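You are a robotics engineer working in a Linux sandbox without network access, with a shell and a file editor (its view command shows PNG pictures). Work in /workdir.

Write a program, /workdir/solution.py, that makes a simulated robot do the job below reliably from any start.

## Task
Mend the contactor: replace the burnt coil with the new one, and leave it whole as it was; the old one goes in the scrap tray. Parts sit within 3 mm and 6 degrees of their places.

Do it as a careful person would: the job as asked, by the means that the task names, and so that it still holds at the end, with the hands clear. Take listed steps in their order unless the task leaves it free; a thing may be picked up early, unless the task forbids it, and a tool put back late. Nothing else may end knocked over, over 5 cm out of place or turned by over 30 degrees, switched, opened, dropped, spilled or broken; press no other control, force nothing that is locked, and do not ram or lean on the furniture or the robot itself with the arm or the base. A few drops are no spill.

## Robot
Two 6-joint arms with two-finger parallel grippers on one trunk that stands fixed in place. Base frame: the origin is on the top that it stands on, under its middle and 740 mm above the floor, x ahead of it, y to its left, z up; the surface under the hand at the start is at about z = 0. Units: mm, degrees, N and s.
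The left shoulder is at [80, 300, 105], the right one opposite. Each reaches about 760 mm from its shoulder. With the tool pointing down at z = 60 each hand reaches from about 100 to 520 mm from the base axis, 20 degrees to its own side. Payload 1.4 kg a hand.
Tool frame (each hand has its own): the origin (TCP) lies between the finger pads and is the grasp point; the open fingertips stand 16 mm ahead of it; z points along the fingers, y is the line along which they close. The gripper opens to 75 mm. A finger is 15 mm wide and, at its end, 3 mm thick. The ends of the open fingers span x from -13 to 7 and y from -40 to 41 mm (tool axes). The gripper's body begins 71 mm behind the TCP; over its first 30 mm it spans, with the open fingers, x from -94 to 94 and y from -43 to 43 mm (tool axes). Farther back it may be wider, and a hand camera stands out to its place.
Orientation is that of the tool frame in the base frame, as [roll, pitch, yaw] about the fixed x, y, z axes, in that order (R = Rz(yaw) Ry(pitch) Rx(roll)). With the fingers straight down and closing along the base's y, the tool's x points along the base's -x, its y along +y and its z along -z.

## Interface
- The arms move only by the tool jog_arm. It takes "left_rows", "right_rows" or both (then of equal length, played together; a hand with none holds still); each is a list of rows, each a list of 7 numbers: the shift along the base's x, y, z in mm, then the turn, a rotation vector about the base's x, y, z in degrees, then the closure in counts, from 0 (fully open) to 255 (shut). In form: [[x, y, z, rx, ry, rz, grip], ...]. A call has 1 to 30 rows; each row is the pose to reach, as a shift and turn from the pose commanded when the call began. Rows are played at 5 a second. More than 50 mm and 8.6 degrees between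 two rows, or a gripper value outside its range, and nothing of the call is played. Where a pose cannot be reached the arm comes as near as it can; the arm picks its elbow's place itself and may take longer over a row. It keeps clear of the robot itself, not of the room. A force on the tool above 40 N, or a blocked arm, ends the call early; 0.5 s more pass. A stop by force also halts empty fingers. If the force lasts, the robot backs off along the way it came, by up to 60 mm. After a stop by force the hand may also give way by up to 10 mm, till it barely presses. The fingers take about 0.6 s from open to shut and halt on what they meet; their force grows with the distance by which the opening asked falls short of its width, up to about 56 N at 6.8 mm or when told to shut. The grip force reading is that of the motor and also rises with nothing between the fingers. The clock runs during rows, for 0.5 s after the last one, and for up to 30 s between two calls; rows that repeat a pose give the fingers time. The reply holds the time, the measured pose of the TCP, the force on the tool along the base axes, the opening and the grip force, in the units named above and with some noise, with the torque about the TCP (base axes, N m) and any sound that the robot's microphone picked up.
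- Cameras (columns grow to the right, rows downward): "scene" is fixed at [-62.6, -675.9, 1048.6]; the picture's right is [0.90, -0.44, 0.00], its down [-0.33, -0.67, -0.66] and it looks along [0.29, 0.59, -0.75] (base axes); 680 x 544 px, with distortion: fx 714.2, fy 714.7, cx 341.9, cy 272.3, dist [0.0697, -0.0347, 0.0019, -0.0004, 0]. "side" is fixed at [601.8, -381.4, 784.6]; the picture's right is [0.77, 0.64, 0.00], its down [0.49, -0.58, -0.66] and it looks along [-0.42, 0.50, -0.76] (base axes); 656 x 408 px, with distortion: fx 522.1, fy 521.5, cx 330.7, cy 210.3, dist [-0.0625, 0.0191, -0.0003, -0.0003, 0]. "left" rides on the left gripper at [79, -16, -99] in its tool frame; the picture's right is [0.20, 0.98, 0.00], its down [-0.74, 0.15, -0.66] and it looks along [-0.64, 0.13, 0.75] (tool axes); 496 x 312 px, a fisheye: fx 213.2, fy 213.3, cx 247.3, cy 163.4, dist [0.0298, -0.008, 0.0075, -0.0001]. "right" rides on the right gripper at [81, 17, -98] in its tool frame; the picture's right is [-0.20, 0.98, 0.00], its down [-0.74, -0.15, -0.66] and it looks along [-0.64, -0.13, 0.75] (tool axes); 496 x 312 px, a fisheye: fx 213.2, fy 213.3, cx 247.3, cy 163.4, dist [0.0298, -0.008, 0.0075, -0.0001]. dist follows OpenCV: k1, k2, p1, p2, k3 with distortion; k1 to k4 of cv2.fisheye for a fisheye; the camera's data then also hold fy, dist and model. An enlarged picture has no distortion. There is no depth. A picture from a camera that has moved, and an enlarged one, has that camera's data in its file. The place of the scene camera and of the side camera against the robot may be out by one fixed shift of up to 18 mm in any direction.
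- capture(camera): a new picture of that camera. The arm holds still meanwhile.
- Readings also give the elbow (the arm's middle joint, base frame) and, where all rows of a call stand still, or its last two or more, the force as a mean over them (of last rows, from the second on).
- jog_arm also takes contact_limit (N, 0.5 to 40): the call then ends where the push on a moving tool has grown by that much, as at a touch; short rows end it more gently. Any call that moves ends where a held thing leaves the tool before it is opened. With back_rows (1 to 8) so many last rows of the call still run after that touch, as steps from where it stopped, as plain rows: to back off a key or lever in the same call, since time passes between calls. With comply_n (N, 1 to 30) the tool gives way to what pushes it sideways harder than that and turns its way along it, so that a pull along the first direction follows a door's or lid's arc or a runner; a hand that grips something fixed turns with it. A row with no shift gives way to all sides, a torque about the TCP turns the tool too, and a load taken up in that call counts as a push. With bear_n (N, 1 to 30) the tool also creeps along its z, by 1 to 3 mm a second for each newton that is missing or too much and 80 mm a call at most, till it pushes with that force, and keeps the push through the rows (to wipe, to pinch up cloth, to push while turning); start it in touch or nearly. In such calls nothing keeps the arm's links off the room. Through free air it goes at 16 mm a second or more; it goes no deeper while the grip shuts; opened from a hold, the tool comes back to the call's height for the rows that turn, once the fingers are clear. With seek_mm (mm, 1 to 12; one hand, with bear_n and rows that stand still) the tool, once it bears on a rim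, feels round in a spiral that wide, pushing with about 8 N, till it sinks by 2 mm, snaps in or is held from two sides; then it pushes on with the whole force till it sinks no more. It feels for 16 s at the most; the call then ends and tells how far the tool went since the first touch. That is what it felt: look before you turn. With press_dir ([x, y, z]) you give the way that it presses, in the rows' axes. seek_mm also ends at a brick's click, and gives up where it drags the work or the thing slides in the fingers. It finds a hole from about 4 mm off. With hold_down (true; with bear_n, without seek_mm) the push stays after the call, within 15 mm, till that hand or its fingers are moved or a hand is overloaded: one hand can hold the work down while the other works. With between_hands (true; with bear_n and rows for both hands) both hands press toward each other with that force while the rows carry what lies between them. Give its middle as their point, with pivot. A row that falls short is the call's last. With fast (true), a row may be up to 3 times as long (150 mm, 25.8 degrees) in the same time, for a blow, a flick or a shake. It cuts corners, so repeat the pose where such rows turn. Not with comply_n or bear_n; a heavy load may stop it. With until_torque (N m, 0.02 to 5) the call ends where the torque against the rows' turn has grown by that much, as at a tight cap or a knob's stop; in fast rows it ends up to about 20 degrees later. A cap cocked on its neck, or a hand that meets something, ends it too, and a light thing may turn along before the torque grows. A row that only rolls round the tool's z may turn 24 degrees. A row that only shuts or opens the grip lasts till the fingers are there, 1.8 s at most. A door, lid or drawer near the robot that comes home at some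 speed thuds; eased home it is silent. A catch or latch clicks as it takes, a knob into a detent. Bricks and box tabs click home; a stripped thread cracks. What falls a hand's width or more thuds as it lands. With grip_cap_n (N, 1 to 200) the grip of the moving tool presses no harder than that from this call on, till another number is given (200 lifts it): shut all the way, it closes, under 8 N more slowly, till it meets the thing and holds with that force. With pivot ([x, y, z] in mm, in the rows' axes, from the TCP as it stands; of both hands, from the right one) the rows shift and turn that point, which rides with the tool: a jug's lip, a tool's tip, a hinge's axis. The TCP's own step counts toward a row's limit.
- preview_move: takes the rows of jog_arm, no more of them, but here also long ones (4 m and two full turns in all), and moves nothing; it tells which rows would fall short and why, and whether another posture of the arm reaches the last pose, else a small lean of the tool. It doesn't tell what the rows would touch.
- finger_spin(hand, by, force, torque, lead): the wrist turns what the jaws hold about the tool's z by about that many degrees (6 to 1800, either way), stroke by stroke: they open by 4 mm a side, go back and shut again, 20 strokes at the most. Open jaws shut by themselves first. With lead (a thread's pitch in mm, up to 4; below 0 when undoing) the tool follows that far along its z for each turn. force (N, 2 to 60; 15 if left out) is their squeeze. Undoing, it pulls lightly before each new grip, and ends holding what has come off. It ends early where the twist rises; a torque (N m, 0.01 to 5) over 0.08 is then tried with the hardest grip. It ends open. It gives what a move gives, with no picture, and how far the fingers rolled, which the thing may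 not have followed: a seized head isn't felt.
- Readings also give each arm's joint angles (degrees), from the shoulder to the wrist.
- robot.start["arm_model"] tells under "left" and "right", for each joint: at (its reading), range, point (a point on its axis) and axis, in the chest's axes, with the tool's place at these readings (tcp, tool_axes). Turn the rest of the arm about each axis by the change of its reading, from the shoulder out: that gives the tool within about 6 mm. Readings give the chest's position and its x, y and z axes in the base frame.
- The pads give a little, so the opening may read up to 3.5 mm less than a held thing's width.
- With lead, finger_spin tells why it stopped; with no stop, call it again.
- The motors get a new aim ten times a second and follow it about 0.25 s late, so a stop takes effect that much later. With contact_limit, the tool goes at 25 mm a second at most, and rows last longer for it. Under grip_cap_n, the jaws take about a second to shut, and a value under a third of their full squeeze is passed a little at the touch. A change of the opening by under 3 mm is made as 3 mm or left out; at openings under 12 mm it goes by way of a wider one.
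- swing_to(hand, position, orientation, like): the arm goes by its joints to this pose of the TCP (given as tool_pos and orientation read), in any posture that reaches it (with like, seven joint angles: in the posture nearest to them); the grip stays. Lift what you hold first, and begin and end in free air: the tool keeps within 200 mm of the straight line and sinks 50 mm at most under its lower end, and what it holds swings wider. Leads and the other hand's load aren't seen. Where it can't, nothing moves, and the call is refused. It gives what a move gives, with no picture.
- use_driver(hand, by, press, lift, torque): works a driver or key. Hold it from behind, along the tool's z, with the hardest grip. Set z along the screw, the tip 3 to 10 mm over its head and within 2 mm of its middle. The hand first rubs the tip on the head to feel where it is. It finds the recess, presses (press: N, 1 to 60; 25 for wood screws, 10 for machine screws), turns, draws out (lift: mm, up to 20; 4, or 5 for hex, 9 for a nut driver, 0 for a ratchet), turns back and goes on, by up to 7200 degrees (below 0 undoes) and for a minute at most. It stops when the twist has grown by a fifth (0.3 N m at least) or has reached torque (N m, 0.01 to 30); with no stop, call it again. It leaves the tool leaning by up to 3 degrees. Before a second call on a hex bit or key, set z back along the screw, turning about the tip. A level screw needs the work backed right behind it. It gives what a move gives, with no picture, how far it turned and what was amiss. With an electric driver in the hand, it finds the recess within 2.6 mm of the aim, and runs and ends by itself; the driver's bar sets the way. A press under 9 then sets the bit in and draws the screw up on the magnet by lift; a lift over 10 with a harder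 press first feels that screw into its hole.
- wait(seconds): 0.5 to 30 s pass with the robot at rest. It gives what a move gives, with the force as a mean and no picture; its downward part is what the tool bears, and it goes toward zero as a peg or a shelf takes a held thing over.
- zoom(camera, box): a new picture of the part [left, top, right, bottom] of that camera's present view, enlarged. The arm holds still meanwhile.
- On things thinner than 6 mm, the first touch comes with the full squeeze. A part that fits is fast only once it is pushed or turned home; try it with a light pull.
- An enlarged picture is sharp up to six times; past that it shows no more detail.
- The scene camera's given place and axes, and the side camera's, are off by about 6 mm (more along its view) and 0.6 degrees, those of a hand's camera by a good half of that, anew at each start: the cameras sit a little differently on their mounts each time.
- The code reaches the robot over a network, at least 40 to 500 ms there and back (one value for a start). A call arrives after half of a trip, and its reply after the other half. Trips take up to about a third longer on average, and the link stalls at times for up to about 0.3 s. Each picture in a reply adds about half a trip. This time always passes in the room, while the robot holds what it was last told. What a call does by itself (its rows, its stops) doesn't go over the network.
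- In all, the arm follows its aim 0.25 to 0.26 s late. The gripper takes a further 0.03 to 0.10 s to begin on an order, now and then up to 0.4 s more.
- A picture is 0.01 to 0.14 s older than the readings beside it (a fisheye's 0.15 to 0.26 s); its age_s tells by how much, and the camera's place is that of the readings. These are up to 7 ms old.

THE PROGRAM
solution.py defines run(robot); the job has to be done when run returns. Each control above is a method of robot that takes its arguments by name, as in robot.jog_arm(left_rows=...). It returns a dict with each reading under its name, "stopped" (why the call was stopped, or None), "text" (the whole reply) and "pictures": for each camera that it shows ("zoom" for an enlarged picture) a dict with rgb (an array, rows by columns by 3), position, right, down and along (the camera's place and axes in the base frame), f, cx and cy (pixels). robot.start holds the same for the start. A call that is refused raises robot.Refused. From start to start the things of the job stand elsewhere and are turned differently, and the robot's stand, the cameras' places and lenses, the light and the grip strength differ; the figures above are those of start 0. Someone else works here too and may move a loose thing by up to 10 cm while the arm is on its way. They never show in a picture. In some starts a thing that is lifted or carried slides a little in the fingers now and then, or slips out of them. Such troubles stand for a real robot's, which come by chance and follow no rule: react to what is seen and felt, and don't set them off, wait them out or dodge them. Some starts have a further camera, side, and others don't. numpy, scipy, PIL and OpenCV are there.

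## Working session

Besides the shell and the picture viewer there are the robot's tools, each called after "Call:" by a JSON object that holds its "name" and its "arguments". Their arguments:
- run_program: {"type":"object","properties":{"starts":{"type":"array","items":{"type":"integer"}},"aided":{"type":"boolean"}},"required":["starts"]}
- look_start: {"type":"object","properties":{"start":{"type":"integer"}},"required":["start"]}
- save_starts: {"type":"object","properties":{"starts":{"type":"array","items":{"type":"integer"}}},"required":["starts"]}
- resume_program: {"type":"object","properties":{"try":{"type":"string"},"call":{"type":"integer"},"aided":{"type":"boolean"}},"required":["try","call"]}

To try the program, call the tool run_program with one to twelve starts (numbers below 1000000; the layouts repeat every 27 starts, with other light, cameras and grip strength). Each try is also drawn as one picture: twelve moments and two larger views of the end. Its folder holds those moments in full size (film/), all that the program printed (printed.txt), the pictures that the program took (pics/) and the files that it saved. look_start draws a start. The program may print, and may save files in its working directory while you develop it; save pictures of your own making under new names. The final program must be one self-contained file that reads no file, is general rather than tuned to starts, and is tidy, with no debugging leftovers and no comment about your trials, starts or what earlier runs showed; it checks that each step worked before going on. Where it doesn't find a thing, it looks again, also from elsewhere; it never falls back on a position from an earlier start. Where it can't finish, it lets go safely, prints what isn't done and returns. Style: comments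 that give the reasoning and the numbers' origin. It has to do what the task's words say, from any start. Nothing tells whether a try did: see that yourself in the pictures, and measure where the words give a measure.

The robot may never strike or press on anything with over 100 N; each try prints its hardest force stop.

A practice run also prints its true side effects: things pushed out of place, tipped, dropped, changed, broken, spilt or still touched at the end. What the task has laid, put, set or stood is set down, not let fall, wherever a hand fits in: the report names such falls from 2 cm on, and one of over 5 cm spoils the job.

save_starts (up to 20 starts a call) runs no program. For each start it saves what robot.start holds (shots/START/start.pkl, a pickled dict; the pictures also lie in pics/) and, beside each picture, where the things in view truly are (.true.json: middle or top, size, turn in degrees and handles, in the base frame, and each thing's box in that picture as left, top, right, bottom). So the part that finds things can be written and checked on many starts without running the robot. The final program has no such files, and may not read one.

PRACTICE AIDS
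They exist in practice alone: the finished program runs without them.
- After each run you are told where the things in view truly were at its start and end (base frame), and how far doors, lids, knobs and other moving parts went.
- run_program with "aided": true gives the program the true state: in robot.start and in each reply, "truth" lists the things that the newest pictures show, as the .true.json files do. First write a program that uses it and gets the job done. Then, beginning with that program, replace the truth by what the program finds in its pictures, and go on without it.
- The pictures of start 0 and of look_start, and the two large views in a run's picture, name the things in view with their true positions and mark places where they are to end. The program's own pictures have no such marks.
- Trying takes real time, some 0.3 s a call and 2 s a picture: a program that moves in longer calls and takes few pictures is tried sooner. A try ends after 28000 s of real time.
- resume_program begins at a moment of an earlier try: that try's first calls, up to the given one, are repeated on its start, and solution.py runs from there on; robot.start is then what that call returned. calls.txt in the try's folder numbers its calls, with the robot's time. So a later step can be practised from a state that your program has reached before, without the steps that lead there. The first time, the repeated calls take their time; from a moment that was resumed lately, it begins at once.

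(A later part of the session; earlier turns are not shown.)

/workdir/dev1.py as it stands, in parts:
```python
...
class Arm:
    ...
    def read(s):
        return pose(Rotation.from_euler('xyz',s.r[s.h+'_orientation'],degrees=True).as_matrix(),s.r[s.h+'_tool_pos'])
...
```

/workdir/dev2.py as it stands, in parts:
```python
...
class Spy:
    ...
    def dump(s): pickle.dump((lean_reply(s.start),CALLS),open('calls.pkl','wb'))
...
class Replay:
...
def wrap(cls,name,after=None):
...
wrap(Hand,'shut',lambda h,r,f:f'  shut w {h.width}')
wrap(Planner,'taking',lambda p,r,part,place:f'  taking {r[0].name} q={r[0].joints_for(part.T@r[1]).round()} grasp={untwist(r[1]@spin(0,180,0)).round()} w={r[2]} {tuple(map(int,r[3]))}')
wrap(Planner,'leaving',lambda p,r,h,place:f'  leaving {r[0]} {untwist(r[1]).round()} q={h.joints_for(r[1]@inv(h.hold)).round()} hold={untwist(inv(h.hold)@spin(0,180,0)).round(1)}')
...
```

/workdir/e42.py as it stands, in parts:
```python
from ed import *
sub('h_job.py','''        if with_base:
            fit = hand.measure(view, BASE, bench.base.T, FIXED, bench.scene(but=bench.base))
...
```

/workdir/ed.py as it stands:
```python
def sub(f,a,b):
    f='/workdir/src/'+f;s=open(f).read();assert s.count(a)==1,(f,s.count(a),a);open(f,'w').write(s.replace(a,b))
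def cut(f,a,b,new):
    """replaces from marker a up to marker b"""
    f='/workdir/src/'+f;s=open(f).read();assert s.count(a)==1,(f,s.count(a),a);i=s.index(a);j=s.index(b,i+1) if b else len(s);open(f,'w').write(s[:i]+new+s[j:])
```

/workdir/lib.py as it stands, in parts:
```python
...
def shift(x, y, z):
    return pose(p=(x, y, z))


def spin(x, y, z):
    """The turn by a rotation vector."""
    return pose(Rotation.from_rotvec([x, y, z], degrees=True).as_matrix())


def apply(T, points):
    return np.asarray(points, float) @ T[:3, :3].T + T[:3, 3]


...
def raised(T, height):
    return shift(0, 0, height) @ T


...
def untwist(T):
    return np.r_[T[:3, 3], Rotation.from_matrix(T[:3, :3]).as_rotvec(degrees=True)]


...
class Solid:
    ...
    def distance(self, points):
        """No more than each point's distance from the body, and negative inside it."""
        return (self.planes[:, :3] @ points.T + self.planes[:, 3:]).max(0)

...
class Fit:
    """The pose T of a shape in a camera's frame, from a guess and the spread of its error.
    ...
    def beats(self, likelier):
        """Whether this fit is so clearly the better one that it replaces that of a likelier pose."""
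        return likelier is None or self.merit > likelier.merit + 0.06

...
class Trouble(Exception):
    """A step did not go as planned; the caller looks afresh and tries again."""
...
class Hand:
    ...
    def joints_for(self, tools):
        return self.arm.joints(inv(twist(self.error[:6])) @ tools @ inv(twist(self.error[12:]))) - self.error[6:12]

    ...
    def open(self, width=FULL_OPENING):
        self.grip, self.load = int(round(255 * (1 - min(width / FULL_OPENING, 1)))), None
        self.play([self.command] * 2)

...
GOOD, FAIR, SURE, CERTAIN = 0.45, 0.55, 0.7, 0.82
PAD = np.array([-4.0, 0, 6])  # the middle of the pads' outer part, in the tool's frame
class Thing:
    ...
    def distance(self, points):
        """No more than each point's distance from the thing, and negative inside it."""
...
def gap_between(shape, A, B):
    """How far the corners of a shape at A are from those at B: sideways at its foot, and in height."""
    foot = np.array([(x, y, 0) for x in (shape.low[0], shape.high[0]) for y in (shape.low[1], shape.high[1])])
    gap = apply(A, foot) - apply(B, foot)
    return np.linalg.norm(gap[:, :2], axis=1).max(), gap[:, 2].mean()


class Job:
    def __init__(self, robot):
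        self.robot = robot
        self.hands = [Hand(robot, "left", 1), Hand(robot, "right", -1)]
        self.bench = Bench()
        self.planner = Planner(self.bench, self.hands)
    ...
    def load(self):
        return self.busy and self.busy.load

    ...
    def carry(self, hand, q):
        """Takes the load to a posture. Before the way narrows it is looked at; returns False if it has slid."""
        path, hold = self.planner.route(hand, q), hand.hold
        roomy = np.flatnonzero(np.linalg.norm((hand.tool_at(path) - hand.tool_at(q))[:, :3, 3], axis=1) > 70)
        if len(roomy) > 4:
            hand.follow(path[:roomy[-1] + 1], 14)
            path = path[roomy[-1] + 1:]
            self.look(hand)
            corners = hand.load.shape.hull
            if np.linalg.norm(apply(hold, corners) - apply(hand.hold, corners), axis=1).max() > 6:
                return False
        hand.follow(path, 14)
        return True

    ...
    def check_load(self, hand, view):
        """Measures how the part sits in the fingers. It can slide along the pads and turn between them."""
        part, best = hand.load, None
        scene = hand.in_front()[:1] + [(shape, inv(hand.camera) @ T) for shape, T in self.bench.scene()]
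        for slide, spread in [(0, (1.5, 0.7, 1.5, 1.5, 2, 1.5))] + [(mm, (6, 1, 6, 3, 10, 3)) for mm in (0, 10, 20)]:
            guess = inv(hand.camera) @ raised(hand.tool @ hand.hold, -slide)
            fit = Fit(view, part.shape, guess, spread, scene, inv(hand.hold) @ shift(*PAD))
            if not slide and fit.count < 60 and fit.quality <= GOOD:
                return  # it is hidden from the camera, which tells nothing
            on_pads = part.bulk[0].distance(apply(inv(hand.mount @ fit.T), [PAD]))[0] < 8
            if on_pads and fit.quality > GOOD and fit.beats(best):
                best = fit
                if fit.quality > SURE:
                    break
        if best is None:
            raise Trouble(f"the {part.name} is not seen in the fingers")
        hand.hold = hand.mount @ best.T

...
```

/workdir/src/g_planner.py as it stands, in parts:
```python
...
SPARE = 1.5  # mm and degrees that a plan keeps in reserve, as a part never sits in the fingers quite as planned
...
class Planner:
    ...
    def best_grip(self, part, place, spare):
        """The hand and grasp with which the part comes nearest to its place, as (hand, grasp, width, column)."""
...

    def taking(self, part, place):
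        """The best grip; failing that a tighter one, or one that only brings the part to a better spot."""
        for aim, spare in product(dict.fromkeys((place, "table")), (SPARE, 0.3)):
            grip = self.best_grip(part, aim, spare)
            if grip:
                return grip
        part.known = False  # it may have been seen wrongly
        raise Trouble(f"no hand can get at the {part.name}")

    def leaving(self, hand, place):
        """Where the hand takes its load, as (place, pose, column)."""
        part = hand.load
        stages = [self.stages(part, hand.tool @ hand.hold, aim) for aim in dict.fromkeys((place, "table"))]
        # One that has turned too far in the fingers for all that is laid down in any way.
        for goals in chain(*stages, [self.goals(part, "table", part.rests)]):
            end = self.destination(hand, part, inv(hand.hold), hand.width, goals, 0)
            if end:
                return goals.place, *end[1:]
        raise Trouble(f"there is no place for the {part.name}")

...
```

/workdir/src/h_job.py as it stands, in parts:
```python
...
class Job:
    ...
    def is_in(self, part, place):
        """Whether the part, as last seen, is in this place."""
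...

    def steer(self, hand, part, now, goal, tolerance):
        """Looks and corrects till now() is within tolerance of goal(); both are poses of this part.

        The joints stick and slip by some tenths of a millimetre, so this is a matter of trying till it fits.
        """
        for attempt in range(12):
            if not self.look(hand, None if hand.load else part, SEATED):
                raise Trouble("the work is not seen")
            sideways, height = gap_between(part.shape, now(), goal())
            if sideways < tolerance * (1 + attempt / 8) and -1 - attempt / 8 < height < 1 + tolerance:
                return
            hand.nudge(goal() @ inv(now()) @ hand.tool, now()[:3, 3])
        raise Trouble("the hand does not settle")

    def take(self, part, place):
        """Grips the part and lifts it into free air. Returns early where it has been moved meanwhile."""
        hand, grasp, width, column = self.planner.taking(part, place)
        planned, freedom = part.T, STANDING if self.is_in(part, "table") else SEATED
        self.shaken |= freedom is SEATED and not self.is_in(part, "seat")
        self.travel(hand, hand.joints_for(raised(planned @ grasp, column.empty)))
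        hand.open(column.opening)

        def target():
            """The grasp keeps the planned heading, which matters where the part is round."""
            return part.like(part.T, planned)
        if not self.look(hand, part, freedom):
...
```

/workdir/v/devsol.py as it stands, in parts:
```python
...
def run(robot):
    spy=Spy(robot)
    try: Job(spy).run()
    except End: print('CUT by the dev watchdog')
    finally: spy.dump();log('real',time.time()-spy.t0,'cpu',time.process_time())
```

```bash
cd /workdir && cat > e44.py <<'E'
from ed import *
sub('h_job.py','''    return np.linalg.norm(gap[:, :2], axis=1).max(), gap[:, 2].mean()

''','''    return np.linalg.norm(gap[:, :2], axis=1).max(), gap[:, 2].mean()


def travelled(shape, A, B):
    """The longest way that a corner of the shape goes from pose A to pose B."""
    return np.linalg.norm(apply(A, shape.hull) - apply(B, shape.hull), axis=1).max()

''')
sub('h_job.py','''            corners = hand.load.shape.hull
            if np.linalg.norm(apply(hold, corners) - apply(hand.hold, corners), axis=1).max() > 6:
''','''            if travelled(hand.load.shape, hold, hand.hold) > 6:
''')
cut('h_job.py','''        for slide, spread in [(0, (1.5''','''        if best is None:
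            raise Trouble(f"the {part.name} is not seen in''','''        # It mostly slides down. Flat faces can also slide sideways, by up to half their width.
        slides = product((0,) if part.round else (0, 14, -14, 28, -28), (0, 10, 20))
        guesses = [(0, 0, (1.5, 0.7, 1.5, 1.5, 2, 1.5))] + [(*slide, (6, 1, 6, 3, 10, 3)) for slide in slides]
        for aside, down, spread in guesses:
            guess = inv(hand.camera) @ raised(hand.tool @ shift(aside, 0, 0) @ hand.hold, -down)
            fit = Fit(view, part.shape, guess, spread, scene, inv(hand.hold) @ shift(*PAD))
            if not (aside or down) and fit.count < 60 and fit.quality <= GOOD:
                return  # it is hidden from the camera, which tells nothing
            hold = hand.mount @ fit.T
            on_pads = part.bulk[0].distance(apply(inv(hold), [PAD]))[0] < 11  # the fingertips reach 10 mm past that
            if on_pads and fit.quality > (SURE if aside else GOOD) and fit.beats(best):
                best = fit
                # A fit that comes back to the last one is right, even where grey on grey makes it faint.
                if fit.quality > SURE or travelled(part.shape, hold, hand.hold) < 1.2:
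                    break
''')
E
python3 e44.py && python3 build.py && cp lib.py v/lib36.py && sed -n '/def check_load/,/hand.hold = hand.mount/p' lib.py && awk 'length>120' lib.py | wc -l && cat solution.py && cat sm.py
```

```text
    def check_load(self, hand, view):
        """Measures how the part sits in the fingers. It can slide along the pads and turn between them."""
        part, best = hand.load, None
        scene = hand.in_front()[:1] + [(shape, inv(hand.camera) @ T) for shape, T in self.bench.scene()]
        # It mostly slides down. Flat faces can also slide sideways, by up to half their width.
        slides = product((0,) if part.round else (0, 14, -14, 28, -28), (0, 10, 20))
        guesses = [(0, 0, (1.5, 0.7, 1.5, 1.5, 2, 1.5))] + [(*slide, (6, 1, 6, 3, 10, 3)) for slide in slides]
        for aside, down, spread in guesses:
            guess = inv(hand.camera) @ raised(hand.tool @ shift(aside, 0, 0) @ hand.hold, -down)
            fit = Fit(view, part.shape, guess, spread, scene, inv(hand.hold) @ shift(*PAD))
            if not (aside or down) and fit.count < 60 and fit.quality <= GOOD:
                return  # it is hidden from the camera, which tells nothing
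            hold = hand.mount @ fit.T
            on_pads = part.bulk[0].distance(apply(inv(hold), [PAD]))[0] < 11  # the fingertips reach 10 mm past that
            if on_pads and fit.quality > (SURE if aside else GOOD) and fit.beats(best):
                best = fit
                # A fit that comes back to the last one is right, even where grey on grey makes it faint.
                if fit.quality > SURE or travelled(part.shape, hold, hand.hold) < 1.2:
                    break
        if best is None:
            raise Trouble(f"the {part.name} is not seen in the fingers")
        hand.hold = hand.mount @ best.T
0
import sys;sys.path.insert(0,'/workdir')
from dev2 import *
def run(robot):
    spy=Spy(robot)
    try: Job(spy).run()
    except End: print('CUT by the dev watchdog')
    finally: spy.dump();log('real',time.time()-spy.t0,'cpu',time.process_time())
"""summary of the latest runs: python3 sm.py first [last]"""
import sys,glob,re,os
a=int(sys.argv[1]);b=int(sys.argv[2]) if len(sys.argv)>2 else 10**6
for d in sorted(glob.glob('/workdir/runs/*'),key=lambda d:int(os.path.basename(d).split('_')[0])):
    n=int(os.path.basename(d).split('_')[0])
    if not a<=n<=b or not os.path.exists(d+'/log.txt'): continue
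    L=open(d+'/log.txt').read().split('\n');part='';out=[];last=None
    for l in L:
        m=re.search(r'> take (.*) t=',l)
        if m: part=m.group(1)
        if '!!' in l and 'TROUBLE' in l or 'REFUSED' in l or 'thud' in l:
            t=re.sub(r'; the commanded.*|!! (TROUBLE in )?|stopped in row \d+ \(\w+ hand\): ','',l)[:90]+f' <{part}>'
            if t.split(']',1)[1]!=last: out.append(t)
            last=t.split(']',1)[1]
    hands=''.join(m.group(1) for l in L for m in [re.search(r'taking (\w)',l)] if m)
    print(os.path.basename(d),hands,'snap' if any('snap' in l for l in L) else '-');[print('   ',o) for o in out[:6]]
```

```bash
cd /workdir && cat > t69.py <<'E'
import sys;from dev2 import *
rb=Replay(sys.argv[1],int(sys.argv[2]),open('v/rl.txt','w'));j=Job(rb)
try: j.run()
except End: print('ended',N[0])
E
(timeout 500 python3 t69.py runs/035_start85 69; awk -F'[][]' '$2>=66' v/rl.txt | cut -c1-170 | head -30)
```

```text
ended 67
[66]   carry True
[67]     fit COVER q=0.24 n=618 f=516 d=[ 0.1 -3.5 -2.  -2.8 -0.9  3.1]
[67]     fit COVER q=0.32 n=815 f=516 d=[ 1.5  5.6 -4.4  3.3 -3.9  7. ]
[67]     fit COVER q=0.22 n=606 f=516 d=[13.6  6.4 -1.5  4.4 -6.9  4.7]
[67]     fit COVER q=0.32 n=490 f=516 d=[-27.5  -2.3  -5.2  -1.5  24.3   4.1]
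[67]     fit COVER q=0.20 n=523 f=516 d=[-13.8   0.4  -3.3   1.5  16.2   4.8]
[67]     fit COVER q=0.88 n=498 f=516 d=[-20.2  -3.   -6.4  -0.8  10.3   4.8]
```

Call:
{"name": "run_program", "arguments": {"starts": [108,109,110,111,112,113,114,115,116,117,118,119]}}

```text
start 108: the program ran to its end; ended at 535 s after 335 calls; force stops 0; side effects: none; picture: runs/036_start108/film.png
truly, at the start (base frame, mm): new coil middle [371.0, 173.0, 16.0], turned 78.0 degrees; contactor cover middle [300.0, 80.0, 69.0], turned -90.0 degrees; scrap tray top [285.0, -127.0, 3.0], turned -109.0 degrees; scrap tray middle [285.0, -127.0, 18.0], turned -109.0 degrees; leaflet middle [567.0, 107.0, 133.0], turned -88.0 degrees; green coil middle [150.0, -380.0, 25.0], turned 9.0 degrees
truly, at the end (base frame, mm): new coil middle [301.0, 79.0, 36.0], turned 90.0 degrees; return spring middle [301.0, 79.0, 58.0], turned -94.0 degrees; contactor cover middle [300.0, 80.0, 69.0], turned -90.0 degrees; burnt coil middle [284.0, -123.0, 20.0], turned -149.0 degrees; scrap tray top [285.0, -127.0, 3.0], turned -109.0 degrees; green coil middle [150.0, -380.0, 25.0], turned 9.0 degrees; scrap tray middle [285.0, -127.0, 18.0], turned -109.0 degrees
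The contactor is mended, and the burnt coil is in the scrap tray.

start 109: the program ran to its end; ended at 603 s after 361 calls; force stops 0; side effects: none; picture: runs/036_start109/film.png
truly, at the start (base frame, mm): new coil middle [133.0, -31.0, 16.0], turned 52.0 degrees; contactor cover middle [250.0, -20.0, 69.0], turned -90.0 degrees; scrap tray top [269.0, -176.0, 3.0], turned -88.0 degrees; scrap tray middle [269.0, -176.0, 18.0], turned -88.0 degrees; leaflet middle [485.0, -103.0, 133.0], turned -88.0 degrees; green coil middle [100.0, -480.0, 25.0], turned 9.0 degrees
truly, at the end (base frame, mm): new coil middle [251.0, -19.0, 36.0], turned -90.0 degrees; contactor cover middle [250.0, -20.0, 69.0], turned -90.0 degrees; burnt coil middle [266.0, -176.0, 20.0], turned -61.0 degrees; scrap tray top [269.0, -176.0, 3.0], turned -88.0 degrees; green coil middle [100.0, -480.0, 25.0], turned 9.0 degrees; scrap tray middle [269.0, -176.0, 18.0], turned -88.0 degrees
The contactor is mended, and the burnt coil is in the scrap tray.

start 110: the program ran to its end; ended at 545 s after 322 calls; force stops 0; side effects: none; picture: runs/036_start110/film.png
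truly, at the start (base frame, mm): new coil middle [449.0, 88.0, 16.0], turned 144.0 degrees; contactor cover middle [350.0, 80.0, 69.0], turned -90.0 degrees; scrap tray top [263.0, -184.0, 3.0], turned -90.0 degrees; scrap tray middle [263.0, -184.0, 18.0], turned -90.0 degrees; green coil middle [200.0, -380.0, 25.0], turned 9.0 degrees; leaflet middle [603.0, 7.0, 133.0], turned -90.0 degrees
truly, at the end (base frame, mm): new coil middle [351.0, 79.0, 36.0], turned 90.0 degrees; return spring middle [351.0, 80.0, 58.0], turned -92.0 degrees; contactor cover middle [350.0, 80.0, 69.0], turned -90.0 degrees; burnt coil middle [263.0, -181.0, 20.0], turned -150.0 degrees; scrap tray top [263.0, -184.0, 3.0], turned -90.0 degrees; green coil middle [200.0, -380.0, 25.0], turned 9.0 degrees; scrap tray middle [263.0, -184.0, 18.0], turned -90.0 degrees
The contactor is mended, and the burnt coil is in the scrap tray.

start 111: the program ran to its end; ended at 788 s after 405 calls; force stops 0; side effects: none; picture: runs/036_start111/film.png
truly, at the start (base frame, mm): new coil middle [272.0, 251.0, 16.0], turned 92.0 degrees; contactor cover middle [300.0, -20.0, 69.0], turned -90.0 degrees; scrap tray top [250.0, -314.0, 3.0], turned -107.0 degrees; scrap tray middle [250.0, -314.0, 18.0], turned -107.0 degrees; leaflet middle [551.0, 82.0, 133.0], turned -88.0 degrees; green coil middle [150.0, -480.0, 25.0], turned 9.0 degrees
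truly, at the end (base frame, mm): new coil middle [299.0, -20.0, 36.0], turned 90.0 degrees; contactor cover middle [300.0, -20.0, 69.0], turned -90.0 degrees; burnt coil middle [243.0, -313.0, 20.0], turned -2.0 degrees; scrap tray top [251.0, -315.0, 3.0], turned -108.0 degrees; green coil middle [150.0, -480.0, 25.0], turned 9.0 degrees; scrap tray middle [251.0, -315.0, 18.0], turned -108.0 degrees
The contactor is mended, and the burnt coil is in the scrap tray.

start 112: the program ran to its end; ended at 523 s after 302 calls; force stops 0; side effects: none; picture: runs/036_start112/film.png
truly, at the start (base frame, mm): new coil middle [250.0, 79.0, 16.0], turned -160.0 degrees; contactor cover middle [300.0, -70.0, 69.0], turned -90.0 degrees; scrap tray top [468.0, -320.0, 3.0], turned -100.0 degrees; scrap tray middle [468.0, -320.0, 18.0], turned -100.0 degrees; leaflet middle [504.0, 12.0, 133.0], turned -99.0 degrees; green coil middle [150.0, -530.0, 25.0], turned 9.0 degrees
truly, at the end (base frame, mm): new coil middle [301.0, -69.0, 36.0], turned 90.0 degrees; contactor cover middle [300.0, -70.0, 69.0], turned -90.0 degrees; burnt coil middle [466.0, -320.0, 20.0], turned -122.0 degrees; scrap tray top [468.0, -320.0, 3.0], turned -100.0 degrees; green coil middle [150.0, -530.0, 25.0], turned 9.0 degrees; scrap tray middle [468.0, -320.0, 18.0], turned -100.0 degrees
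The contactor is mended, and the burnt coil is in the scrap tray.

start 113: the program ran to its end; ended at 555 s after 342 calls; force stops 0; side effects: none; picture: runs/036_start113/film.png
truly, at the start (base frame, mm): new coil middle [454.0, -113.0, 16.0], turned 166.0 degrees; contactor cover middle [350.0, 30.0, 69.0], turned -90.0 degrees; scrap tray top [273.0, -230.0, 3.0], turned -124.0 degrees; scrap tray middle [273.0, -230.0, 18.0], turned -124.0 degrees; green coil middle [200.0, -430.0, 25.0], turned 9.0 degrees; leaflet middle [620.0, 111.0, 133.0], turned -92.0 degrees
truly, at the end (base frame, mm): new coil middle [351.0, 29.0, 36.0], turned 90.0 degrees; return spring middle [351.0, 29.0, 58.0], turned -92.0 degrees; contactor cover middle [350.0, 30.0, 69.0], turned -90.0 degrees; burnt coil middle [273.0, -234.0, 20.0], turned -152.0 degrees; scrap tray top [273.0, -230.0, 3.0], turned -124.0 degrees; green coil middle [200.0, -430.0, 25.0], turned 9.0 degrees; scrap tray middle [273.0, -230.0, 18.0], turned -124.0 degrees
The contactor is mended, and the burnt coil is in the scrap tray.

start 114: the program ran to its end; ended at 564 s after 332 calls; force stops 0; side effects: none; picture: runs/036_start114/film.png
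truly, at the start (base frame, mm): new coil middle [397.0, 81.0, 16.0], turned 137.0 degrees; contactor cover middle [350.0, -20.0, 69.0], turned -90.0 degrees; scrap tray top [464.0, -309.0, 3.0], turned -48.0 degrees; scrap tray middle [464.0, -309.0, 18.0], turned -48.0 degrees; green coil middle [200.0, -480.0, 25.0], turned 9.0 degrees; leaflet middle [622.0, 51.0, 133.0], turned -89.0 degrees
truly, at the end (base frame, mm): new coil middle [351.0, -19.0, 36.0], turned 90.0 degrees; contactor cover middle [350.0, -20.0, 69.0], turned -90.0 degrees; burnt coil middle [463.0, -308.0, 20.0], turned -87.0 degrees; scrap tray top [464.0, -309.0, 3.0], turned -48.0 degrees; green coil middle [200.0, -480.0, 25.0], turned 9.0 degrees; scrap tray middle [464.0, -309.0, 18.0], turned -48.0 degrees
The contactor is mended, and the burnt coil is in the scrap tray.

start 115: the program ran to its end; ended at 534 s after 243 calls; force stops 0; side effects: none; picture: runs/036_start115/film.png
truly, at the start (base frame, mm): new coil middle [330.0, 143.0, 16.0], turned -21.0 degrees; contactor cover middle [350.0, 30.0, 69.0], turned -90.0 degrees; scrap tray top [377.0, -206.0, 3.0], turned -105.0 degrees; scrap tray middle [377.0, -206.0, 18.0], turned -105.0 degrees; green coil middle [200.0, -430.0, 25.0], turned 9.0 degrees; leaflet middle [598.0, 86.0, 133.0], turned -94.0 degrees
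truly, at the end (base frame, mm): new coil middle [319.0, 178.0, 16.0], turned 19.0 degrees; return spring middle [224.0, -140.0, 10.0], turned -118.0 degrees; contact carrier middle [364.0, 143.0, 20.0], turned -100.0 degrees; contactor cover middle [359.0, 290.0, 45.0], turned -89.0 degrees; burnt coil middle [376.0, -206.0, 20.0], turned -89.0 degrees; scrap tray top [377.0, -206.0, 3.0], turned -105.0 degrees; green coil middle [200.0, -430.0, 25.0], turned 9.0 degrees; scrap tray middle [377.0, -206.0, 18.0], turned -105.0 degrees
Giving up (no hand can get at the new coil). Not done: new coil into its seat, spring into its seat, carrier into its seat, cover into its seat.

start 116: the program ran to its end; ended at 832 s after 479 calls; force stops 0; side effects: none; picture: runs/036_start116/film.png
truly, at the start (base frame, mm): new coil middle [215.0, 145.0, 16.0], turned 87.0 degrees; contactor cover middle [250.0, 30.0, 69.0], turned -90.0 degrees; scrap tray top [346.0, -267.0, 3.0], turned -77.0 degrees; scrap tray middle [346.0, -267.0, 18.0], turned -77.0 degrees; leaflet middle [486.0, 91.0, 133.0], turned -86.0 degrees; green coil middle [100.0, -430.0, 25.0], turned 9.0 degrees
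truly, at the end (base frame, mm): new coil middle [251.0, 29.0, 36.0], turned 90.0 degrees; contact carrier middle [251.0, 30.0, 79.0], turned -90.0 degrees; contactor cover middle [250.0, 30.0, 69.0], turned -90.0 degrees; burnt coil middle [346.0, -267.0, 20.0], turned -63.0 degrees; scrap tray top [346.0, -267.0, 3.0], turned -77.0 degrees; green coil middle [100.0, -430.0, 25.0], turned 9.0 degrees; scrap tray middle [346.0, -267.0, 18.0], turned -77.0 degrees
The contactor is mended, and the burnt coil is in the scrap tray.

start 117: the program ran to its end; ended at 761 s after 367 calls; force stops 0; side effects: none; picture: runs/036_start117/film.png
truly, at the start (base frame, mm): new coil middle [206.0, 229.0, 16.0], turned 37.0 degrees; contactor cover middle [250.0, -20.0, 69.0], turned -90.0 degrees; scrap tray top [304.0, -253.0, 3.0], turned -83.0 degrees; scrap tray middle [304.0, -253.0, 18.0], turned -83.0 degrees; leaflet middle [516.0, 13.0, 133.0], turned -87.0 degrees; green coil middle [100.0, -480.0, 25.0], turned 9.0 degrees
truly, at the end (base frame, mm): new coil middle [251.0, -19.0, 36.0], turned 90.0 degrees; return spring middle [251.0, -19.0, 58.0], turned -87.0 degrees; contactor cover middle [250.0, -20.0, 69.0], turned -90.0 degrees; burnt coil middle [303.0, -253.0, 20.0], turned -91.0 degrees; scrap tray top [304.0, -253.0, 3.0], turned -83.0 degrees; green coil middle [100.0, -480.0, 25.0], turned 9.0 degrees; scrap tray middle [304.0, -253.0, 18.0], turned -83.0 degrees
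The contactor is mended, and the burnt coil is in the scrap tray.

start 118: the program ran to its end; ended at 710 s after 365 calls; force stops 0; side effects: none; picture: runs/036_start118/film.png
truly, at the start (base frame, mm): new coil middle [200.0, 164.0, 16.0], turned 39.0 degrees; contactor cover middle [350.0, 130.0, 69.0], turned -90.0 degrees; scrap tray top [312.0, -106.0, 3.0], turned -123.0 degrees; green coil middle [200.0, -330.0, 25.0], turned 9.0 degrees; scrap tray middle [312.0, -106.0, 18.0], turned -123.0 degrees; leaflet middle [598.0, 149.0, 133.0], turned -84.0 degrees
truly, at the end (base frame, mm): new coil middle [351.0, 129.0, 36.0], turned 90.0 degrees; return spring middle [351.0, 129.0, 58.0], turned -94.0 degrees; contactor cover middle [350.0, 130.0, 69.0], turned -90.0 degrees; burnt coil middle [312.0, -104.0, 20.0], turned -151.0 degrees; scrap tray top [312.0, -106.0, 3.0], turned -123.0 degrees; green coil middle [200.0, -330.0, 25.0], turned 9.0 degrees; scrap tray middle [312.0, -106.0, 18.0], turned -123.0 degrees
The contactor is mended, and the burnt coil is in the scrap tray.

start 119: the program ran to its end; ended at 537 s after 331 calls; force stops 0; side effects: none; picture: runs/036_start119/film.png
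truly, at the start (base frame, mm): new coil middle [270.0, 220.0, 16.0], turned 146.0 degrees; contactor cover middle [300.0, -20.0, 69.0], turned -90.0 degrees; scrap tray top [358.0, -297.0, 3.0], turned -118.0 degrees; scrap tray middle [358.0, -297.0, 18.0], turned -118.0 degrees; leaflet middle [563.0, 49.0, 133.0], turned -95.0 degrees; green coil middle [150.0, -480.0, 25.0], turned 9.0 degrees
truly, at the end (base frame, mm): new coil middle [301.0, -19.0, 36.0], turned 90.0 degrees; return spring middle [301.0, -19.0, 58.0], turned -91.0 degrees; contact carrier middle [299.0, -20.0, 79.0], turned -89.0 degrees; contactor cover middle [300.0, -20.0, 69.0], turned -90.0 degrees; burnt coil middle [357.0, -297.0, 20.0], turned -90.0 degrees; scrap tray top [358.0, -297.0, 3.0], turned -118.0 degrees; green coil middle [150.0, -480.0, 25.0], turned 9.0 degrees; scrap tray middle [358.0, -297.0, 18.0], turned -118.0 degrees
The contactor is mended, and the burnt coil is in the scrap tray.
```

```bash
cd /workdir && python3 sm.py 36; grep -E "> (take|put|find)|leaving|taking|TROUBLE|pick_out" runs/036_start115/log.txt | cut -c1-170
```

```text
036_start117 lrrrllrrl snap
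036_start119 lrrrrrrl snap
036_start113 llllrlll snap
036_start111 lrrrrlllrrl snap
036_start118 llllrrllll snap
    [190] carry: the held thing left the tool <new coil seat>
036_start116 lllrrrllrrrl snap
    [96] carry: the held thing left the tool <carrier table>
    [155] straight: the held thing left the tool <burnt coil tray>
036_start115 lllr -
    [99] carry: the held thing left the tool <carrier table>
    [211] taking: no hand can get at the new coil <new coil seat>
036_start114 rrrrlrrr snap
036_start109 rrrrrrllrr snap
    [225] straight: out of reach <spring seat>
036_start112 rrrrrrrr snap
    [66] carry: the held thing left the tool <cover table>
036_start108 llllllll snap
036_start110 llllllll snap
[31] > find scrap tray t=76.6
[35] > pick_out left scrap tray    t=91.9
[41] > pick_out right scrap tray    t=109.7
[43] > find new coil t=109.7
[48] > pick_out left new coil    t=129.7
[50] > take cover table t=129.7
[50]   taking left q=[ 46.  22.  86.  57. 104.  43.] grasp=[ -5.   0.  60.   0. -15.   0.] w=56 (60, 95, 75)
[67] > put left table t=162.9
[67]   leaving table [358. 292.   0.   0.   0.   0.] q=[  4.   0. 118.  44.  95.   2.] hold=[ -5.3  -0.   61.1   0.7 -15.5  -0.1]
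[83] > take carrier table t=188.7
[83]   taking left q=[ 46.  22.  84.  60. 104.  42.] grasp=[ -5.   0.  36.   0. -15.   0.] w=40 (45, 30, 60)
[98] > put left table t=212.8
[98]   leaving table [358. 436.   0.   0.   0.  30.] q=[-23.   9. 114.  42.  95.   6.] hold=[ -5.6   0.1  40.3   0.2 -13.5   0.3]
[99] !! TROUBLE in carry: stopped in row 9 (left hand): the held thing left the tool; the commanded pose is now the measured one
[102] > find carrier t=221.5
[102] > pick_out left carrier   t=221.5
[105] > pick_out left carrier    t=236.4
[126] > pick_out left carrier    t=288.2
[128] > pick_out left carrier    t=288.2
[131] > pick_out left carrier    t=294.1
[134] > pick_out left carrier    t=298.7
[140] > pick_out right carrier    t=316.6
[142] > pick_out right carrier    t=323.2
[143] > pick_out right carrier    t=323.2
[148] > pick_out left carrier    t=336.8
[150] > pick_out left carrier    t=336.8
[152] > take spring table t=336.8
[152]   taking left q=[45. 18. 96. 44. 98. 12.] grasp=[ -5.   3.  21.  -5. -20. -30.] w=30 (30, 25, 50)
[165] > put left table t=384.9
[165]   leaving table [ 214. -140.    0.    0.    0.  -30.] q=[72. 36. 79. 42. 97. 10.] hold=[ -5.9   3.2  21.4  -5.2 -19.5 -29.9]
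[182] > take burnt coil tray t=409.8
[182]   taking right q=[ 50.  34.  77.  57. 101.  48.] grasp=[ -5.   0.  24.   0. -15.   0.] w=46 (35, 55, 66)
[195] > put right tray t=446.3
[195]   leaving tray [ 367. -209.    4.    0.    0.    0.] q=[ 17.   9. 115.  39.  95.  16.] hold=[ -5.    0.1  26.3  -0.3 -15.3  -0.3]
[211] > take new coil seat t=471.5
[211] !! TROUBLE in taking: no hand can get at the new coil
[212] > find new coil t=474.7
[212] > pick_out right new coil   t=474.7
[217] > pick_out left new coil    t=493.0
[219] > take new coil seat t=493.0
[219] !! TROUBLE in taking: no hand can get at the new coil
[220] > find new coil t=497.5
[220] > pick_out left new coil   t=497.5
[222] > take new coil seat t=497.5
[222] !! TROUBLE in taking: no hand can get at the new coil
[223] > find new coil t=501.5
[223] > pick_out left new coil   t=501.5
[225] > take new coil seat t=501.5
[225] !! TROUBLE in taking: no hand can get at the new coil
[226] > find new coil t=505.6
[226] > pick_out left new coil   t=505.6
[228] > take new coil seat t=505.6
[228] !! TROUBLE in taking: no hand can get at the new coil
[229] > find new coil t=509.5
[229] > pick_out left new coil   t=509.5
[231] > take new coil seat t=509.5
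[231] !! TROUBLE in taking: no hand can get at the new coil
[232] > find new coil t=513.5
[232] > pick_out left new coil   t=513.5
[234] > take new coil seat t=513.5
[234] !! TROUBLE in taking: no hand can get at the new coil
[235] > find new coil t=517.7
[235] > pick_out left new coil   t=517.7
[237] > take new coil seat t=517.7
[237] !! TROUBLE in taking: no hand can get at the new coil
[238] > find new coil t=521.7
[238] > pick_out left new coil   t=521.7
[240] > take new coil seat t=521.7
[240] !! TROUBLE in taking: no hand can get at the new coil
```

View /workdir/runs/036_start115/film.png

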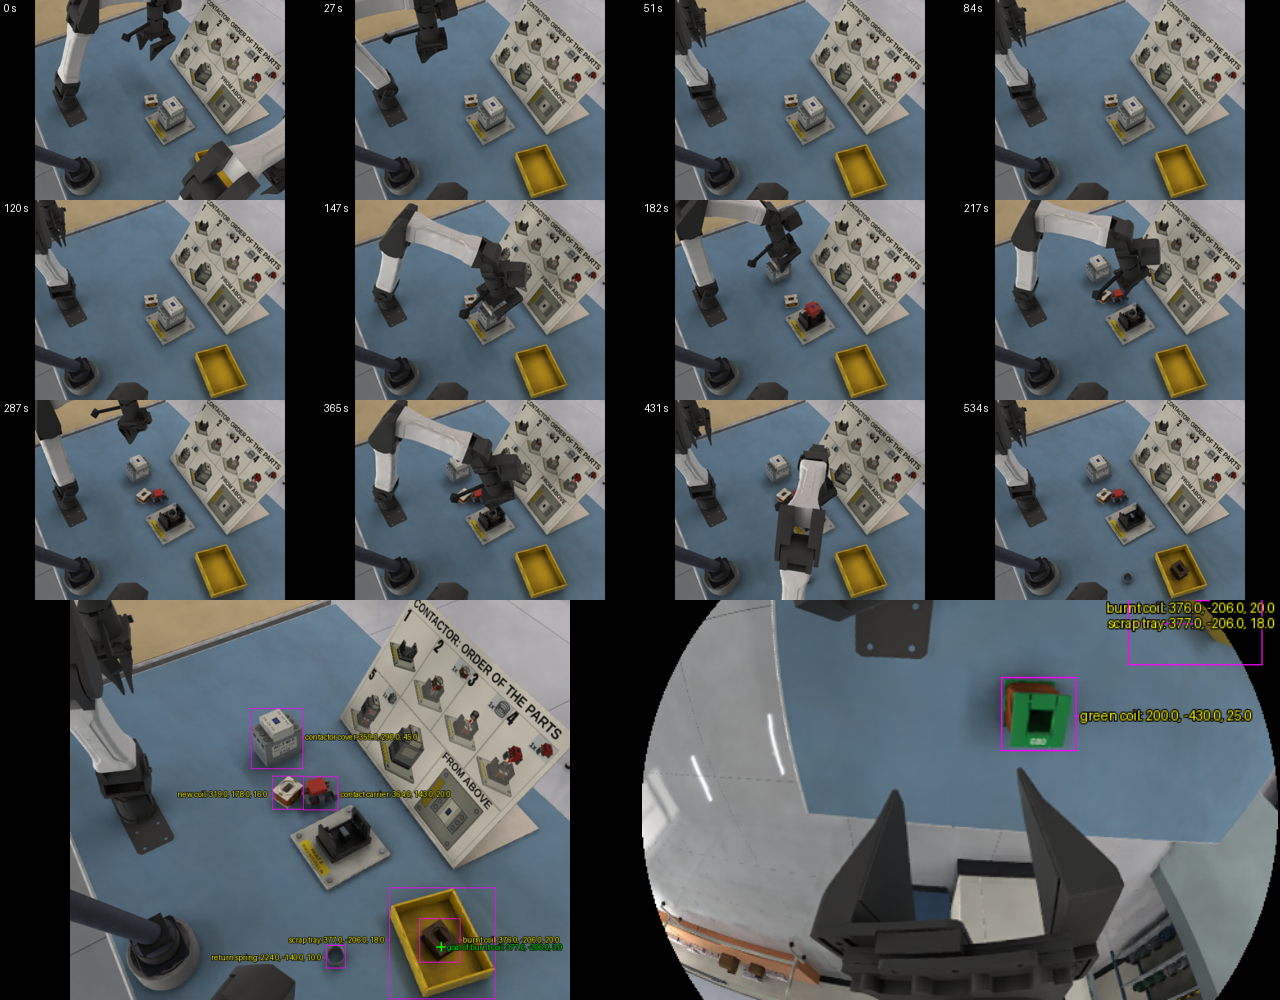

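```bash
cd /workdir && cat > e45.py <<'E'
from ed import *
cut('g_planner.py','''    def taking(self, part, place):''','''    def leaving(''','''    def taking(self, part, place, beside):
        """The best grip; failing that a tighter one, or one that only brings the part to a better spot.

        A part that is hemmed in is freed by moving one of those beside it. Returns the part with its grip.
        """
        moves = [(part, aim) for aim in dict.fromkeys((place, "table"))] + [(other, "table") for other in beside]
        for (which, aim), spare in product(moves, (SPARE, 0.3)):
            grip = self.best_grip(which, aim, spare)
            if grip:
                return which, *grip
        part.known = False  # it may have been seen wrongly
        raise Trouble(f"no hand can get at the {part.name}")

''')
sub('h_job.py','''    def steer(self, hand''','''    def beside(self, part):
        """The parts on the table that stand nearer to this one than they would be put, the nearest first."""
        gaps = {other: other.distance(apply(part.T, part.skin)).min() for other in self.bench.parts
                if other is not part and self.is_in(other, "table") and not self.is_in(other, "tray")}
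        return sorted((other for other in gaps if gaps[other] < 65), key=gaps.get)

    def steer(self, hand''')
sub('h_job.py','''        hand, grasp, width, column = self.planner.taking(part, place)
''','''        part, hand, grasp, width, column = self.planner.taking(part, place, self.beside(part))
''')
E
python3 e45.py && python3 build.py && python3 - <<'E'
s=open('/workdir/dev2.py').read()
a=s.index("wrap(Planner,'taking'");b=s.index('\n',a)
s=s[:a]+"wrap(Planner,'taking',lambda p,r,part,place,beside:f'  taking {r[1].name} {r[0].name} q={r[1].joints_for(r[0].T@r[2]).round()} grasp={untwist(r[2]@spin(0,180,0)).round()} w={r[3]} {tuple(map(int,r[4]))}')"+s[b:]
open('/workdir/dev2.py','w').write(s)
E
cat > t70.py <<'E'
import sys;from dev2 import *
rb=Replay(sys.argv[1],int(sys.argv[2]),open('v/rl.txt','w'));j=Job(rb)
try: j.run()
except End: print('ended',N[0])
for h in j.hands: h.robot=None
j.robot=None
b=j.bench
for t in b.things: print(t.name,t.known,None if t.T is None else untwist(t.T).round(1))
import copyreg
pickle.dump(dict(T={t.name:(t.T,t.known) for t in b.things},bare=b.bare,clutter=[c.shape.hull for c in b.clutter],err=[h.error for h in j.hands],lim=[h.arm.limits for h in j.hands],start=rb.start),open(sys.argv[3],'wb'))
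E
timeout 560 python3 t70.py runs/036_start115 213 v/st115.pkl;  awk -F'[][]' '$2>=210' v/rl.txt | cut -c1-170 | head -30; grep -l "planner.taking\|best_grip" *.py
```

```text
ended 213
base True [342.8  28.6   0.    0.    0.   -0.9]
scrap tray True [ 367.9 -209.4   -0.9   -0.5   -0.5   74.3]
leaflet True [591.4  71.9   0.    0.    0.   -4. ]
robot True [-9.5  0.1  0.   0.   0.   0. ]
burnt coil True [ 366.1 -208.2    3.9   -0.3    0.    -0.5]
new coil False [322.1 145.2   0.8   0.1   0.3  67.6]
spring True [ 214.  -140.     1.8   -0.5   -0.3  -29.1]
carrier True [354.1 117.1  20.7 -90.7   7.5  -8.5]
cover True [356.6 292.2   1.3   0.    0.3   0. ]
[210]   rise to 66.0 got 66.0 slack 23.3
[211]     fit OLD_COIL q=0.66 n=616 f=643 d=[ 0.8  0.3 -1.   0.7 -1.7 -0.6]
[211] > take new coil seat t=0
[211] !! TROUBLE in taking: no hand can get at the new coil
[211] > recover  t=0
[212] > find new coil t=0
[212] > pick_out right new coil   t=0
[212]   route right n=66 top=163
[213]   route left n=72 top=186
e45.py
lib.py
```

```bash
cd /workdir && awk -F'[][]' '$2>=99 && $2<=152' runs/036_start115/log.txt | cut -c1-150 | awk '!/ fit / || c[$1]++<3' | head -90; echo; awk -F'[][]' '$2>=215 && $2<=232' runs/036_start109/log.txt | cut -c1-190 | awk '!/ fit / || c[$1]++<2'
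```

```text
[99] !! jog_arm stopped in row 9 (left hand): the held thing left the tool; the commanded pose is now the measured one []
[99] !! TROUBLE in carry: stopped in row 9 (left hand): the held thing left the tool; the commanded pose is now the measured one
[99] > recover  t=216.8
[102]   rise to 147.4 got 150.0 slack 15.6
[102] > find carrier t=221.5
[102] > pick_out left carrier   t=221.5
[103]     fit CARRIER q=0.40 n=331 f=334 d=[  5.7  -1.   -0.    0.1  -0.1 -12.2]
[103]     fit CARRIER q=0.38 n=332 f=334 d=[ -5.7   0.9  -0.1  -0.1   0.1 -12.1]
[103]     fit CARRIER q=0.40 n=335 f=334 d=[-11.4  -2.1  -0.1  -0.1   0.1   2.7]
[103]   route left n=17 top=191
[105]     fit BASE q=0.90 n=1321 f=938 d=[ 0.7 -0.2  0.1  0.   0.2  0.1]
[105] > pick_out left carrier    t=236.4
[106]     fit CARRIER q=0.45 n=237 f=452 d=[-12.3   0.9   1.3  -0.3   0.   -5.3]
[106]     fit CARRIER q=0.45 n=237 f=452 d=[12.3 -0.9  1.2  0.3 -0.  -5.2]
[106]     fit CARRIER q=0.45 n=237 f=452 d=[  8.1  -4.2   0.9   0.3  -0.1 -20.3]
[107]     fit CARRIER q=0.32 n=219 f=1347 d=[ 1.3  0.3  0.5 -0.   0.1  5.5]
[107]     fit CARRIER q=0.32 n=225 f=1347 d=[ 1.2  0.7 -0.9 -0.4  0.6  1.9]
[107]     fit CARRIER q=0.39 n=332 f=452 d=[15.  -6.3 -2.8  2.9 -9.3 -5. ]
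[108]     fit CARRIER q=0.19 n=301 f=1159 d=[ 2.7  3.8 -7.5  0.8  6.9  6.2]
[108]     fit CARRIER q=0.21 n=244 f=1159 d=[ 5.7 -3.7 -4.6  0.3 -4.8 -5.6]
[108]     fit CARRIER q=0.49 n=216 f=452 d=[-2.3 -6.3 12.2 -1.6 13.6 -6. ]
[109]     fit CARRIER q=0.29 n=285 f=1300 d=[ 0.1  5.9  3.3  2.6 -4.3 -3.4]
[109]     fit CARRIER q=0.36 n=284 f=1300 d=[-0.1 -0.9  1.5 -2.3 -2.5  7.4]
[109]     fit CARRIER q=0.37 n=401 f=452 d=[ 4.1 -0.   7.7 -5.9 -6.9 -3.1]
[109]   route left n=34 top=190
[111]     fit BASE q=0.90 n=1262 f=821 d=[-0.8  1.1  0.7  0.   0.1 -0.1]
[112]   route left n=34 top=190
[114]     fit BASE q=0.90 n=1297 f=942 d=[-0.7 -1.3 -0.4  0.   0.1 -0. ]
[115]   route left n=79 top=205
[116]   route right n=51 top=176
[118]     fit BASE q=0.84 n=1281 f=797 d=[-1.6 -0.7  0.2 -0.   0.1  0.1]
[119]   route right n=33 top=190
[121]     fit BASE q=0.96 n=1351 f=811 d=[-0.5  1.6  0.7 -0.1 -0.1  0.1]
[122]   route right n=74 top=188
[123]   route left n=53 top=199
[126]     fit BASE q=0.93 n=1467 f=951 d=[ 0.1  2.   0.4  0.  -0.2 -0.1]
[126] > pick_out left carrier    t=288.2
[128]     fit BASE q=0.93 n=1473 f=951 d=[ 0.   0.2  0.1 -0.  -0.   0. ]
[128] > pick_out left carrier    t=288.2
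[129]     fit CARRIER q=0.22 n=403 f=777 d=[-7.6  9.3 -0.6  0.2 -0.1 10.8]
[129]     fit CARRIER q=0.22 n=403 f=777 d=[ 7.5 -9.2 -0.6 -0.2  0.1 11. ]
[129]     fit CARRIER q=0.22 n=359 f=777 d=[-3.8  4.9 -0.2 -0.1 -0.3  9.7]
[129]   route left n=24 top=197
[131]     fit BASE q=0.92 n=1250 f=814 d=[-0.7  0.4 -0.9  0.1  0.1 -0.1]
[131] > pick_out left carrier    t=294.1
[132]     fit CARRIER q=0.35 n=333 f=686 d=[ 1.2 -0.7 -0.5  0.1  0.1 -3.7]
[132]     fit CARRIER q=0.34 n=340 f=686 d=[-1.1  0.7 -0.5 -0.1 -0.1 -3.7]
[132]     fit CARRIER q=0.30 n=316 f=686 d=[12.6  0.7  0.1  0.1 -0.2  4. ]
[132]   route left n=22 top=184
[134]     fit BASE q=0.98 n=631 f=964 d=[ 0.6 -1.5 -0.6 -0.2  0.   0. ]
[134] > pick_out left carrier    t=298.7
[135]   route left n=73 top=184
[137]   route right n=55 top=198
[140]     fit BASE q=0.83 n=1486 f=1036 d=[ 0.8 -1.3  1.3  0.3 -0.1 -0.1]
[140] > pick_out right carrier    t=316.6
[141]   route right n=43 top=197
[142] > pick_out right carrier    t=323.2
[143]     fit CARRIER q=0.17 n=414 f=604 d=[ 3.3  6.9 -0.8  0.3 -0.   3.4]
[143]     fit CARRIER q=0.14 n=407 f=604 d=[ 5.7 -6.7 -2.1 -0.7  0.1 15.2]
[143]     fit CARRIER q=0.15 n=447 f=604 d=[-10.3   7.2  -2.8   0.6  -0.4  18.2]
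[143] > pick_out right carrier    t=323.2
[144]     fit CARRIER q=0.15 n=594 f=813 d=[  1.   12.7 -17.4   2.1   1.1  12.5]
[144]     fit CARRIER q=0.16 n=567 f=813 d=[  1.2 -16.9 -15.2  -2.1  -0.8   8.7]
[144]     fit CARRIER q=0.08 n=330 f=813 d=[-17.  -19.6   2.9  -0.2   0.6 -19.9]
[144]   route right n=29 top=164
[145]   route left n=50 top=200
[148]     fit BASE q=0.94 n=1472 f=950 d=[-1.1 -0.   1.1  0.  -0.1 -0.1]
[148] > pick_out left carrier    t=336.8
[150]     fit BASE q=0.94 n=1473 f=939 d=[ 0.1  0.5  0.3  0.  -0.   0. ]
[150] > pick_out left carrier    t=336.8
[151]     fit CARRIER q=0.21 n=427 f=770 d=[-2.3 -2.6  0.2 -0.   0.   5. ]
[151]     fit CARRIER q=0.22 n=427 f=770 d=[ 2.4  2.8  0.3  0.  -0.1  5.6]
[151]     fit CARRIER q=0.22 n=359 f=770 d=[-3.1  4.3 -0.3 -0.1 -0.1  9.3]
[152]     fit CARRIER q=0.71 n=349 f=1341 d=[-0.1 -0.1  0.3 -0.3  0.2 -0. ]
[152]     fit CARRIER q=0.73 n=350 f=1341 d=[-0.1 -0.2  0.1 -0.   0.1  0. ]
[152] > take spring table t=336.8
[152]   taking left q=[45. 18. 96. 44. 98. 12.] grasp=[ -5.   3.  21.  -5. -20. -30.] w=30 (30, 25, 50)
[152]   in seat spring True [-0.  0.  0.  0.  0.  0.]
[152]   route left n=45 top=193

[215]     fit SPRING q=0.39 n=408 f=336 d=[  1.3  -2.3   7.5  -8.7 -25.6   1.9]
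[215]     fit SPRING q=0.31 n=570 f=336 d=[-3.9 -6.5  2.7 -7.   5.6  1.9]
[216]     fit SPRING q=0.74 n=514 f=773 d=[  6.7   1.2  -2.    0.9  -8.  -10.8]
[216]     fit SPRING q=0.74 n=527 f=773 d=[  7.3  -2.5  -2.3  -2.3  -7.6 -22.5]
[217]     fit SPRING q=0.57 n=503 f=774 d=[ 1.1 -0.2 -0.5 -0.8  0.5  5. ]
[217]     fit SPRING q=0.59 n=512 f=774 d=[ 1.4 -1.  -0.6 -0.8  0.5  1. ]
[217]   in seat new coil True [ 0.4  0.1  0.3 -0.6  0.1 -0.3]
[217] > take spring seat t=362.8
[217]   taking left q=[ 76.  17. 123.  74.  91.   1.] grasp=[   0.    0.   24.   39.   10. -146.] w=30 (25, 35, 50)
[217]   route right n=109 top=166
[219]   route left n=97 top=164
[223]     fit SPRING q=0.95 n=328 f=632 d=[-0.  -0.7  1.   0.1  1.   0.7]
[223]     fit SPRING q=0.92 n=321 f=632 d=[-0.4 -0.6  0.8  0.7  0.8  0.6]
[223]     gap 1.20 0.02
[224]   straight l to [ 84.3 163.8  50.4] short [-0.2  0.7  0.6 -0.5 -0.3 -0.2] F [ 0.  -0.5  0.6] w 49.7
[225] !! TROUBLE in straight: out of reach
[225] > recover  t=397.8
[226]   rise to 49.8 got 49.2 slack 8.5
[226]   in seat new coil True [ 0.4  0.1  0.3 -0.6  0.1 -0.3]
[226] > take spring seat t=398.6
[226]   taking left q=[ 68.  15. 125.  73.  86.   8.] grasp=[   0.    0.   24.   35.   15. -131.] w=30 (25, 35, 43)
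[226]   route left n=6 top=50
[229]     fit SPRING q=0.94 n=322 f=622 d=[ 0.3 -0.3  0.1 -0.1 -0.2  0.1]
[229]     fit SPRING q=0.96 n=319 f=622 d=[ 0.1 -0.3 -0.  -0.  -0.1  0.4]
[229]     gap 0.22 0.06
[230]   straight l to [ 84.4 163.7  50.4] short [-0.9 -0.1  1.2  0.   0.5  0.2] F [0.3 0.3 0.2] w 42.8
[231]   straight l to [ 84.4 163.7  27.4] short [-0.8  0.9  0.2  0.4  0.3  0.4] F [ 1.2 -0.1  0.4] w 42.8
[231] > steer left spring    t=406.6
[232]     fit SPRING q=0.85 n=337 f=538 d=[ 0.9  0.1 -0.2  2.2 -0.5 -0.1]
[232]     fit SPRING q=0.84 n=345 f=538 d=[ 0.8 -0.4 -0.3  1.7 -1.6 -0.1]
[232]     gap 1.67 2.38
```

```bash
cd /workdir && timeout 560 python3 t70.py runs/036_start115 221 v/st115.pkl;  awk -F'[][]' '$2>=217' v/rl.txt | cut -c1-170 | head -30
```

```text
ended 220
base True [342.8  28.6   0.    0.    0.   -0.9]
scrap tray True [ 367.9 -209.4   -0.9   -0.5   -0.5   74.3]
leaflet True [591.4  71.9   0.    0.    0.   -4. ]
robot True [-9.5  0.1  0.   0.   0.   0. ]
burnt coil True [ 366.1 -208.2    3.9   -0.3    0.    -0.5]
new coil True [312.1 178.9   0.5  -0.2   0.2 107.7]
spring True [ 214.  -140.     1.8   -0.5   -0.3  -29.1]
carrier True [354.1 117.1  20.7 -90.7   7.5  -8.5]
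cover True [356.6 292.2   1.3   0.    0.3   0. ]
[217]     fit BASE q=0.99 n=841 f=966 d=[ 1.4  1.5  0.2  0.  -0.   0.2]
[217] > pick_out left new coil    t=0
[218]     fit NEW_COIL q=0.94 n=705 f=540 d=[-0.2 -1.   0.9 -0.2  0.4  2.7]
[218]     fit NEW_COIL q=0.94 n=705 f=540 d=[ 0.2  1.   0.9  0.2 -0.4  2.7]
[218]     fit NEW_COIL q=0.94 n=706 f=540 d=[ -0.5  -0.9   0.9  -0.2   0.5 -12.3]
[218]     fit NEW_COIL q=0.94 n=706 f=540 d=[  0.5   0.9   0.9   0.2  -0.5 -12.3]
[219]     fit NEW_COIL q=0.95 n=695 f=1180 d=[ 0.3 -0.   0.4  0.1 -0.1 -0. ]
[219]     fit NEW_COIL q=0.95 n=695 f=1180 d=[ 0.  0.  0.  0. -0. -0.]
[219] > take new coil seat t=0
[219]   taking left carrier q=[ 32.  18. 105.  50.  83. -69.] grasp=[ -0.  -5.  19.  62.  62. -74.] w=62 (45, 70, 75)
[219]   route left n=33 top=179
[220] !! TROUBLE in take: something is in the hand's way
[220] > recover  t=0
```

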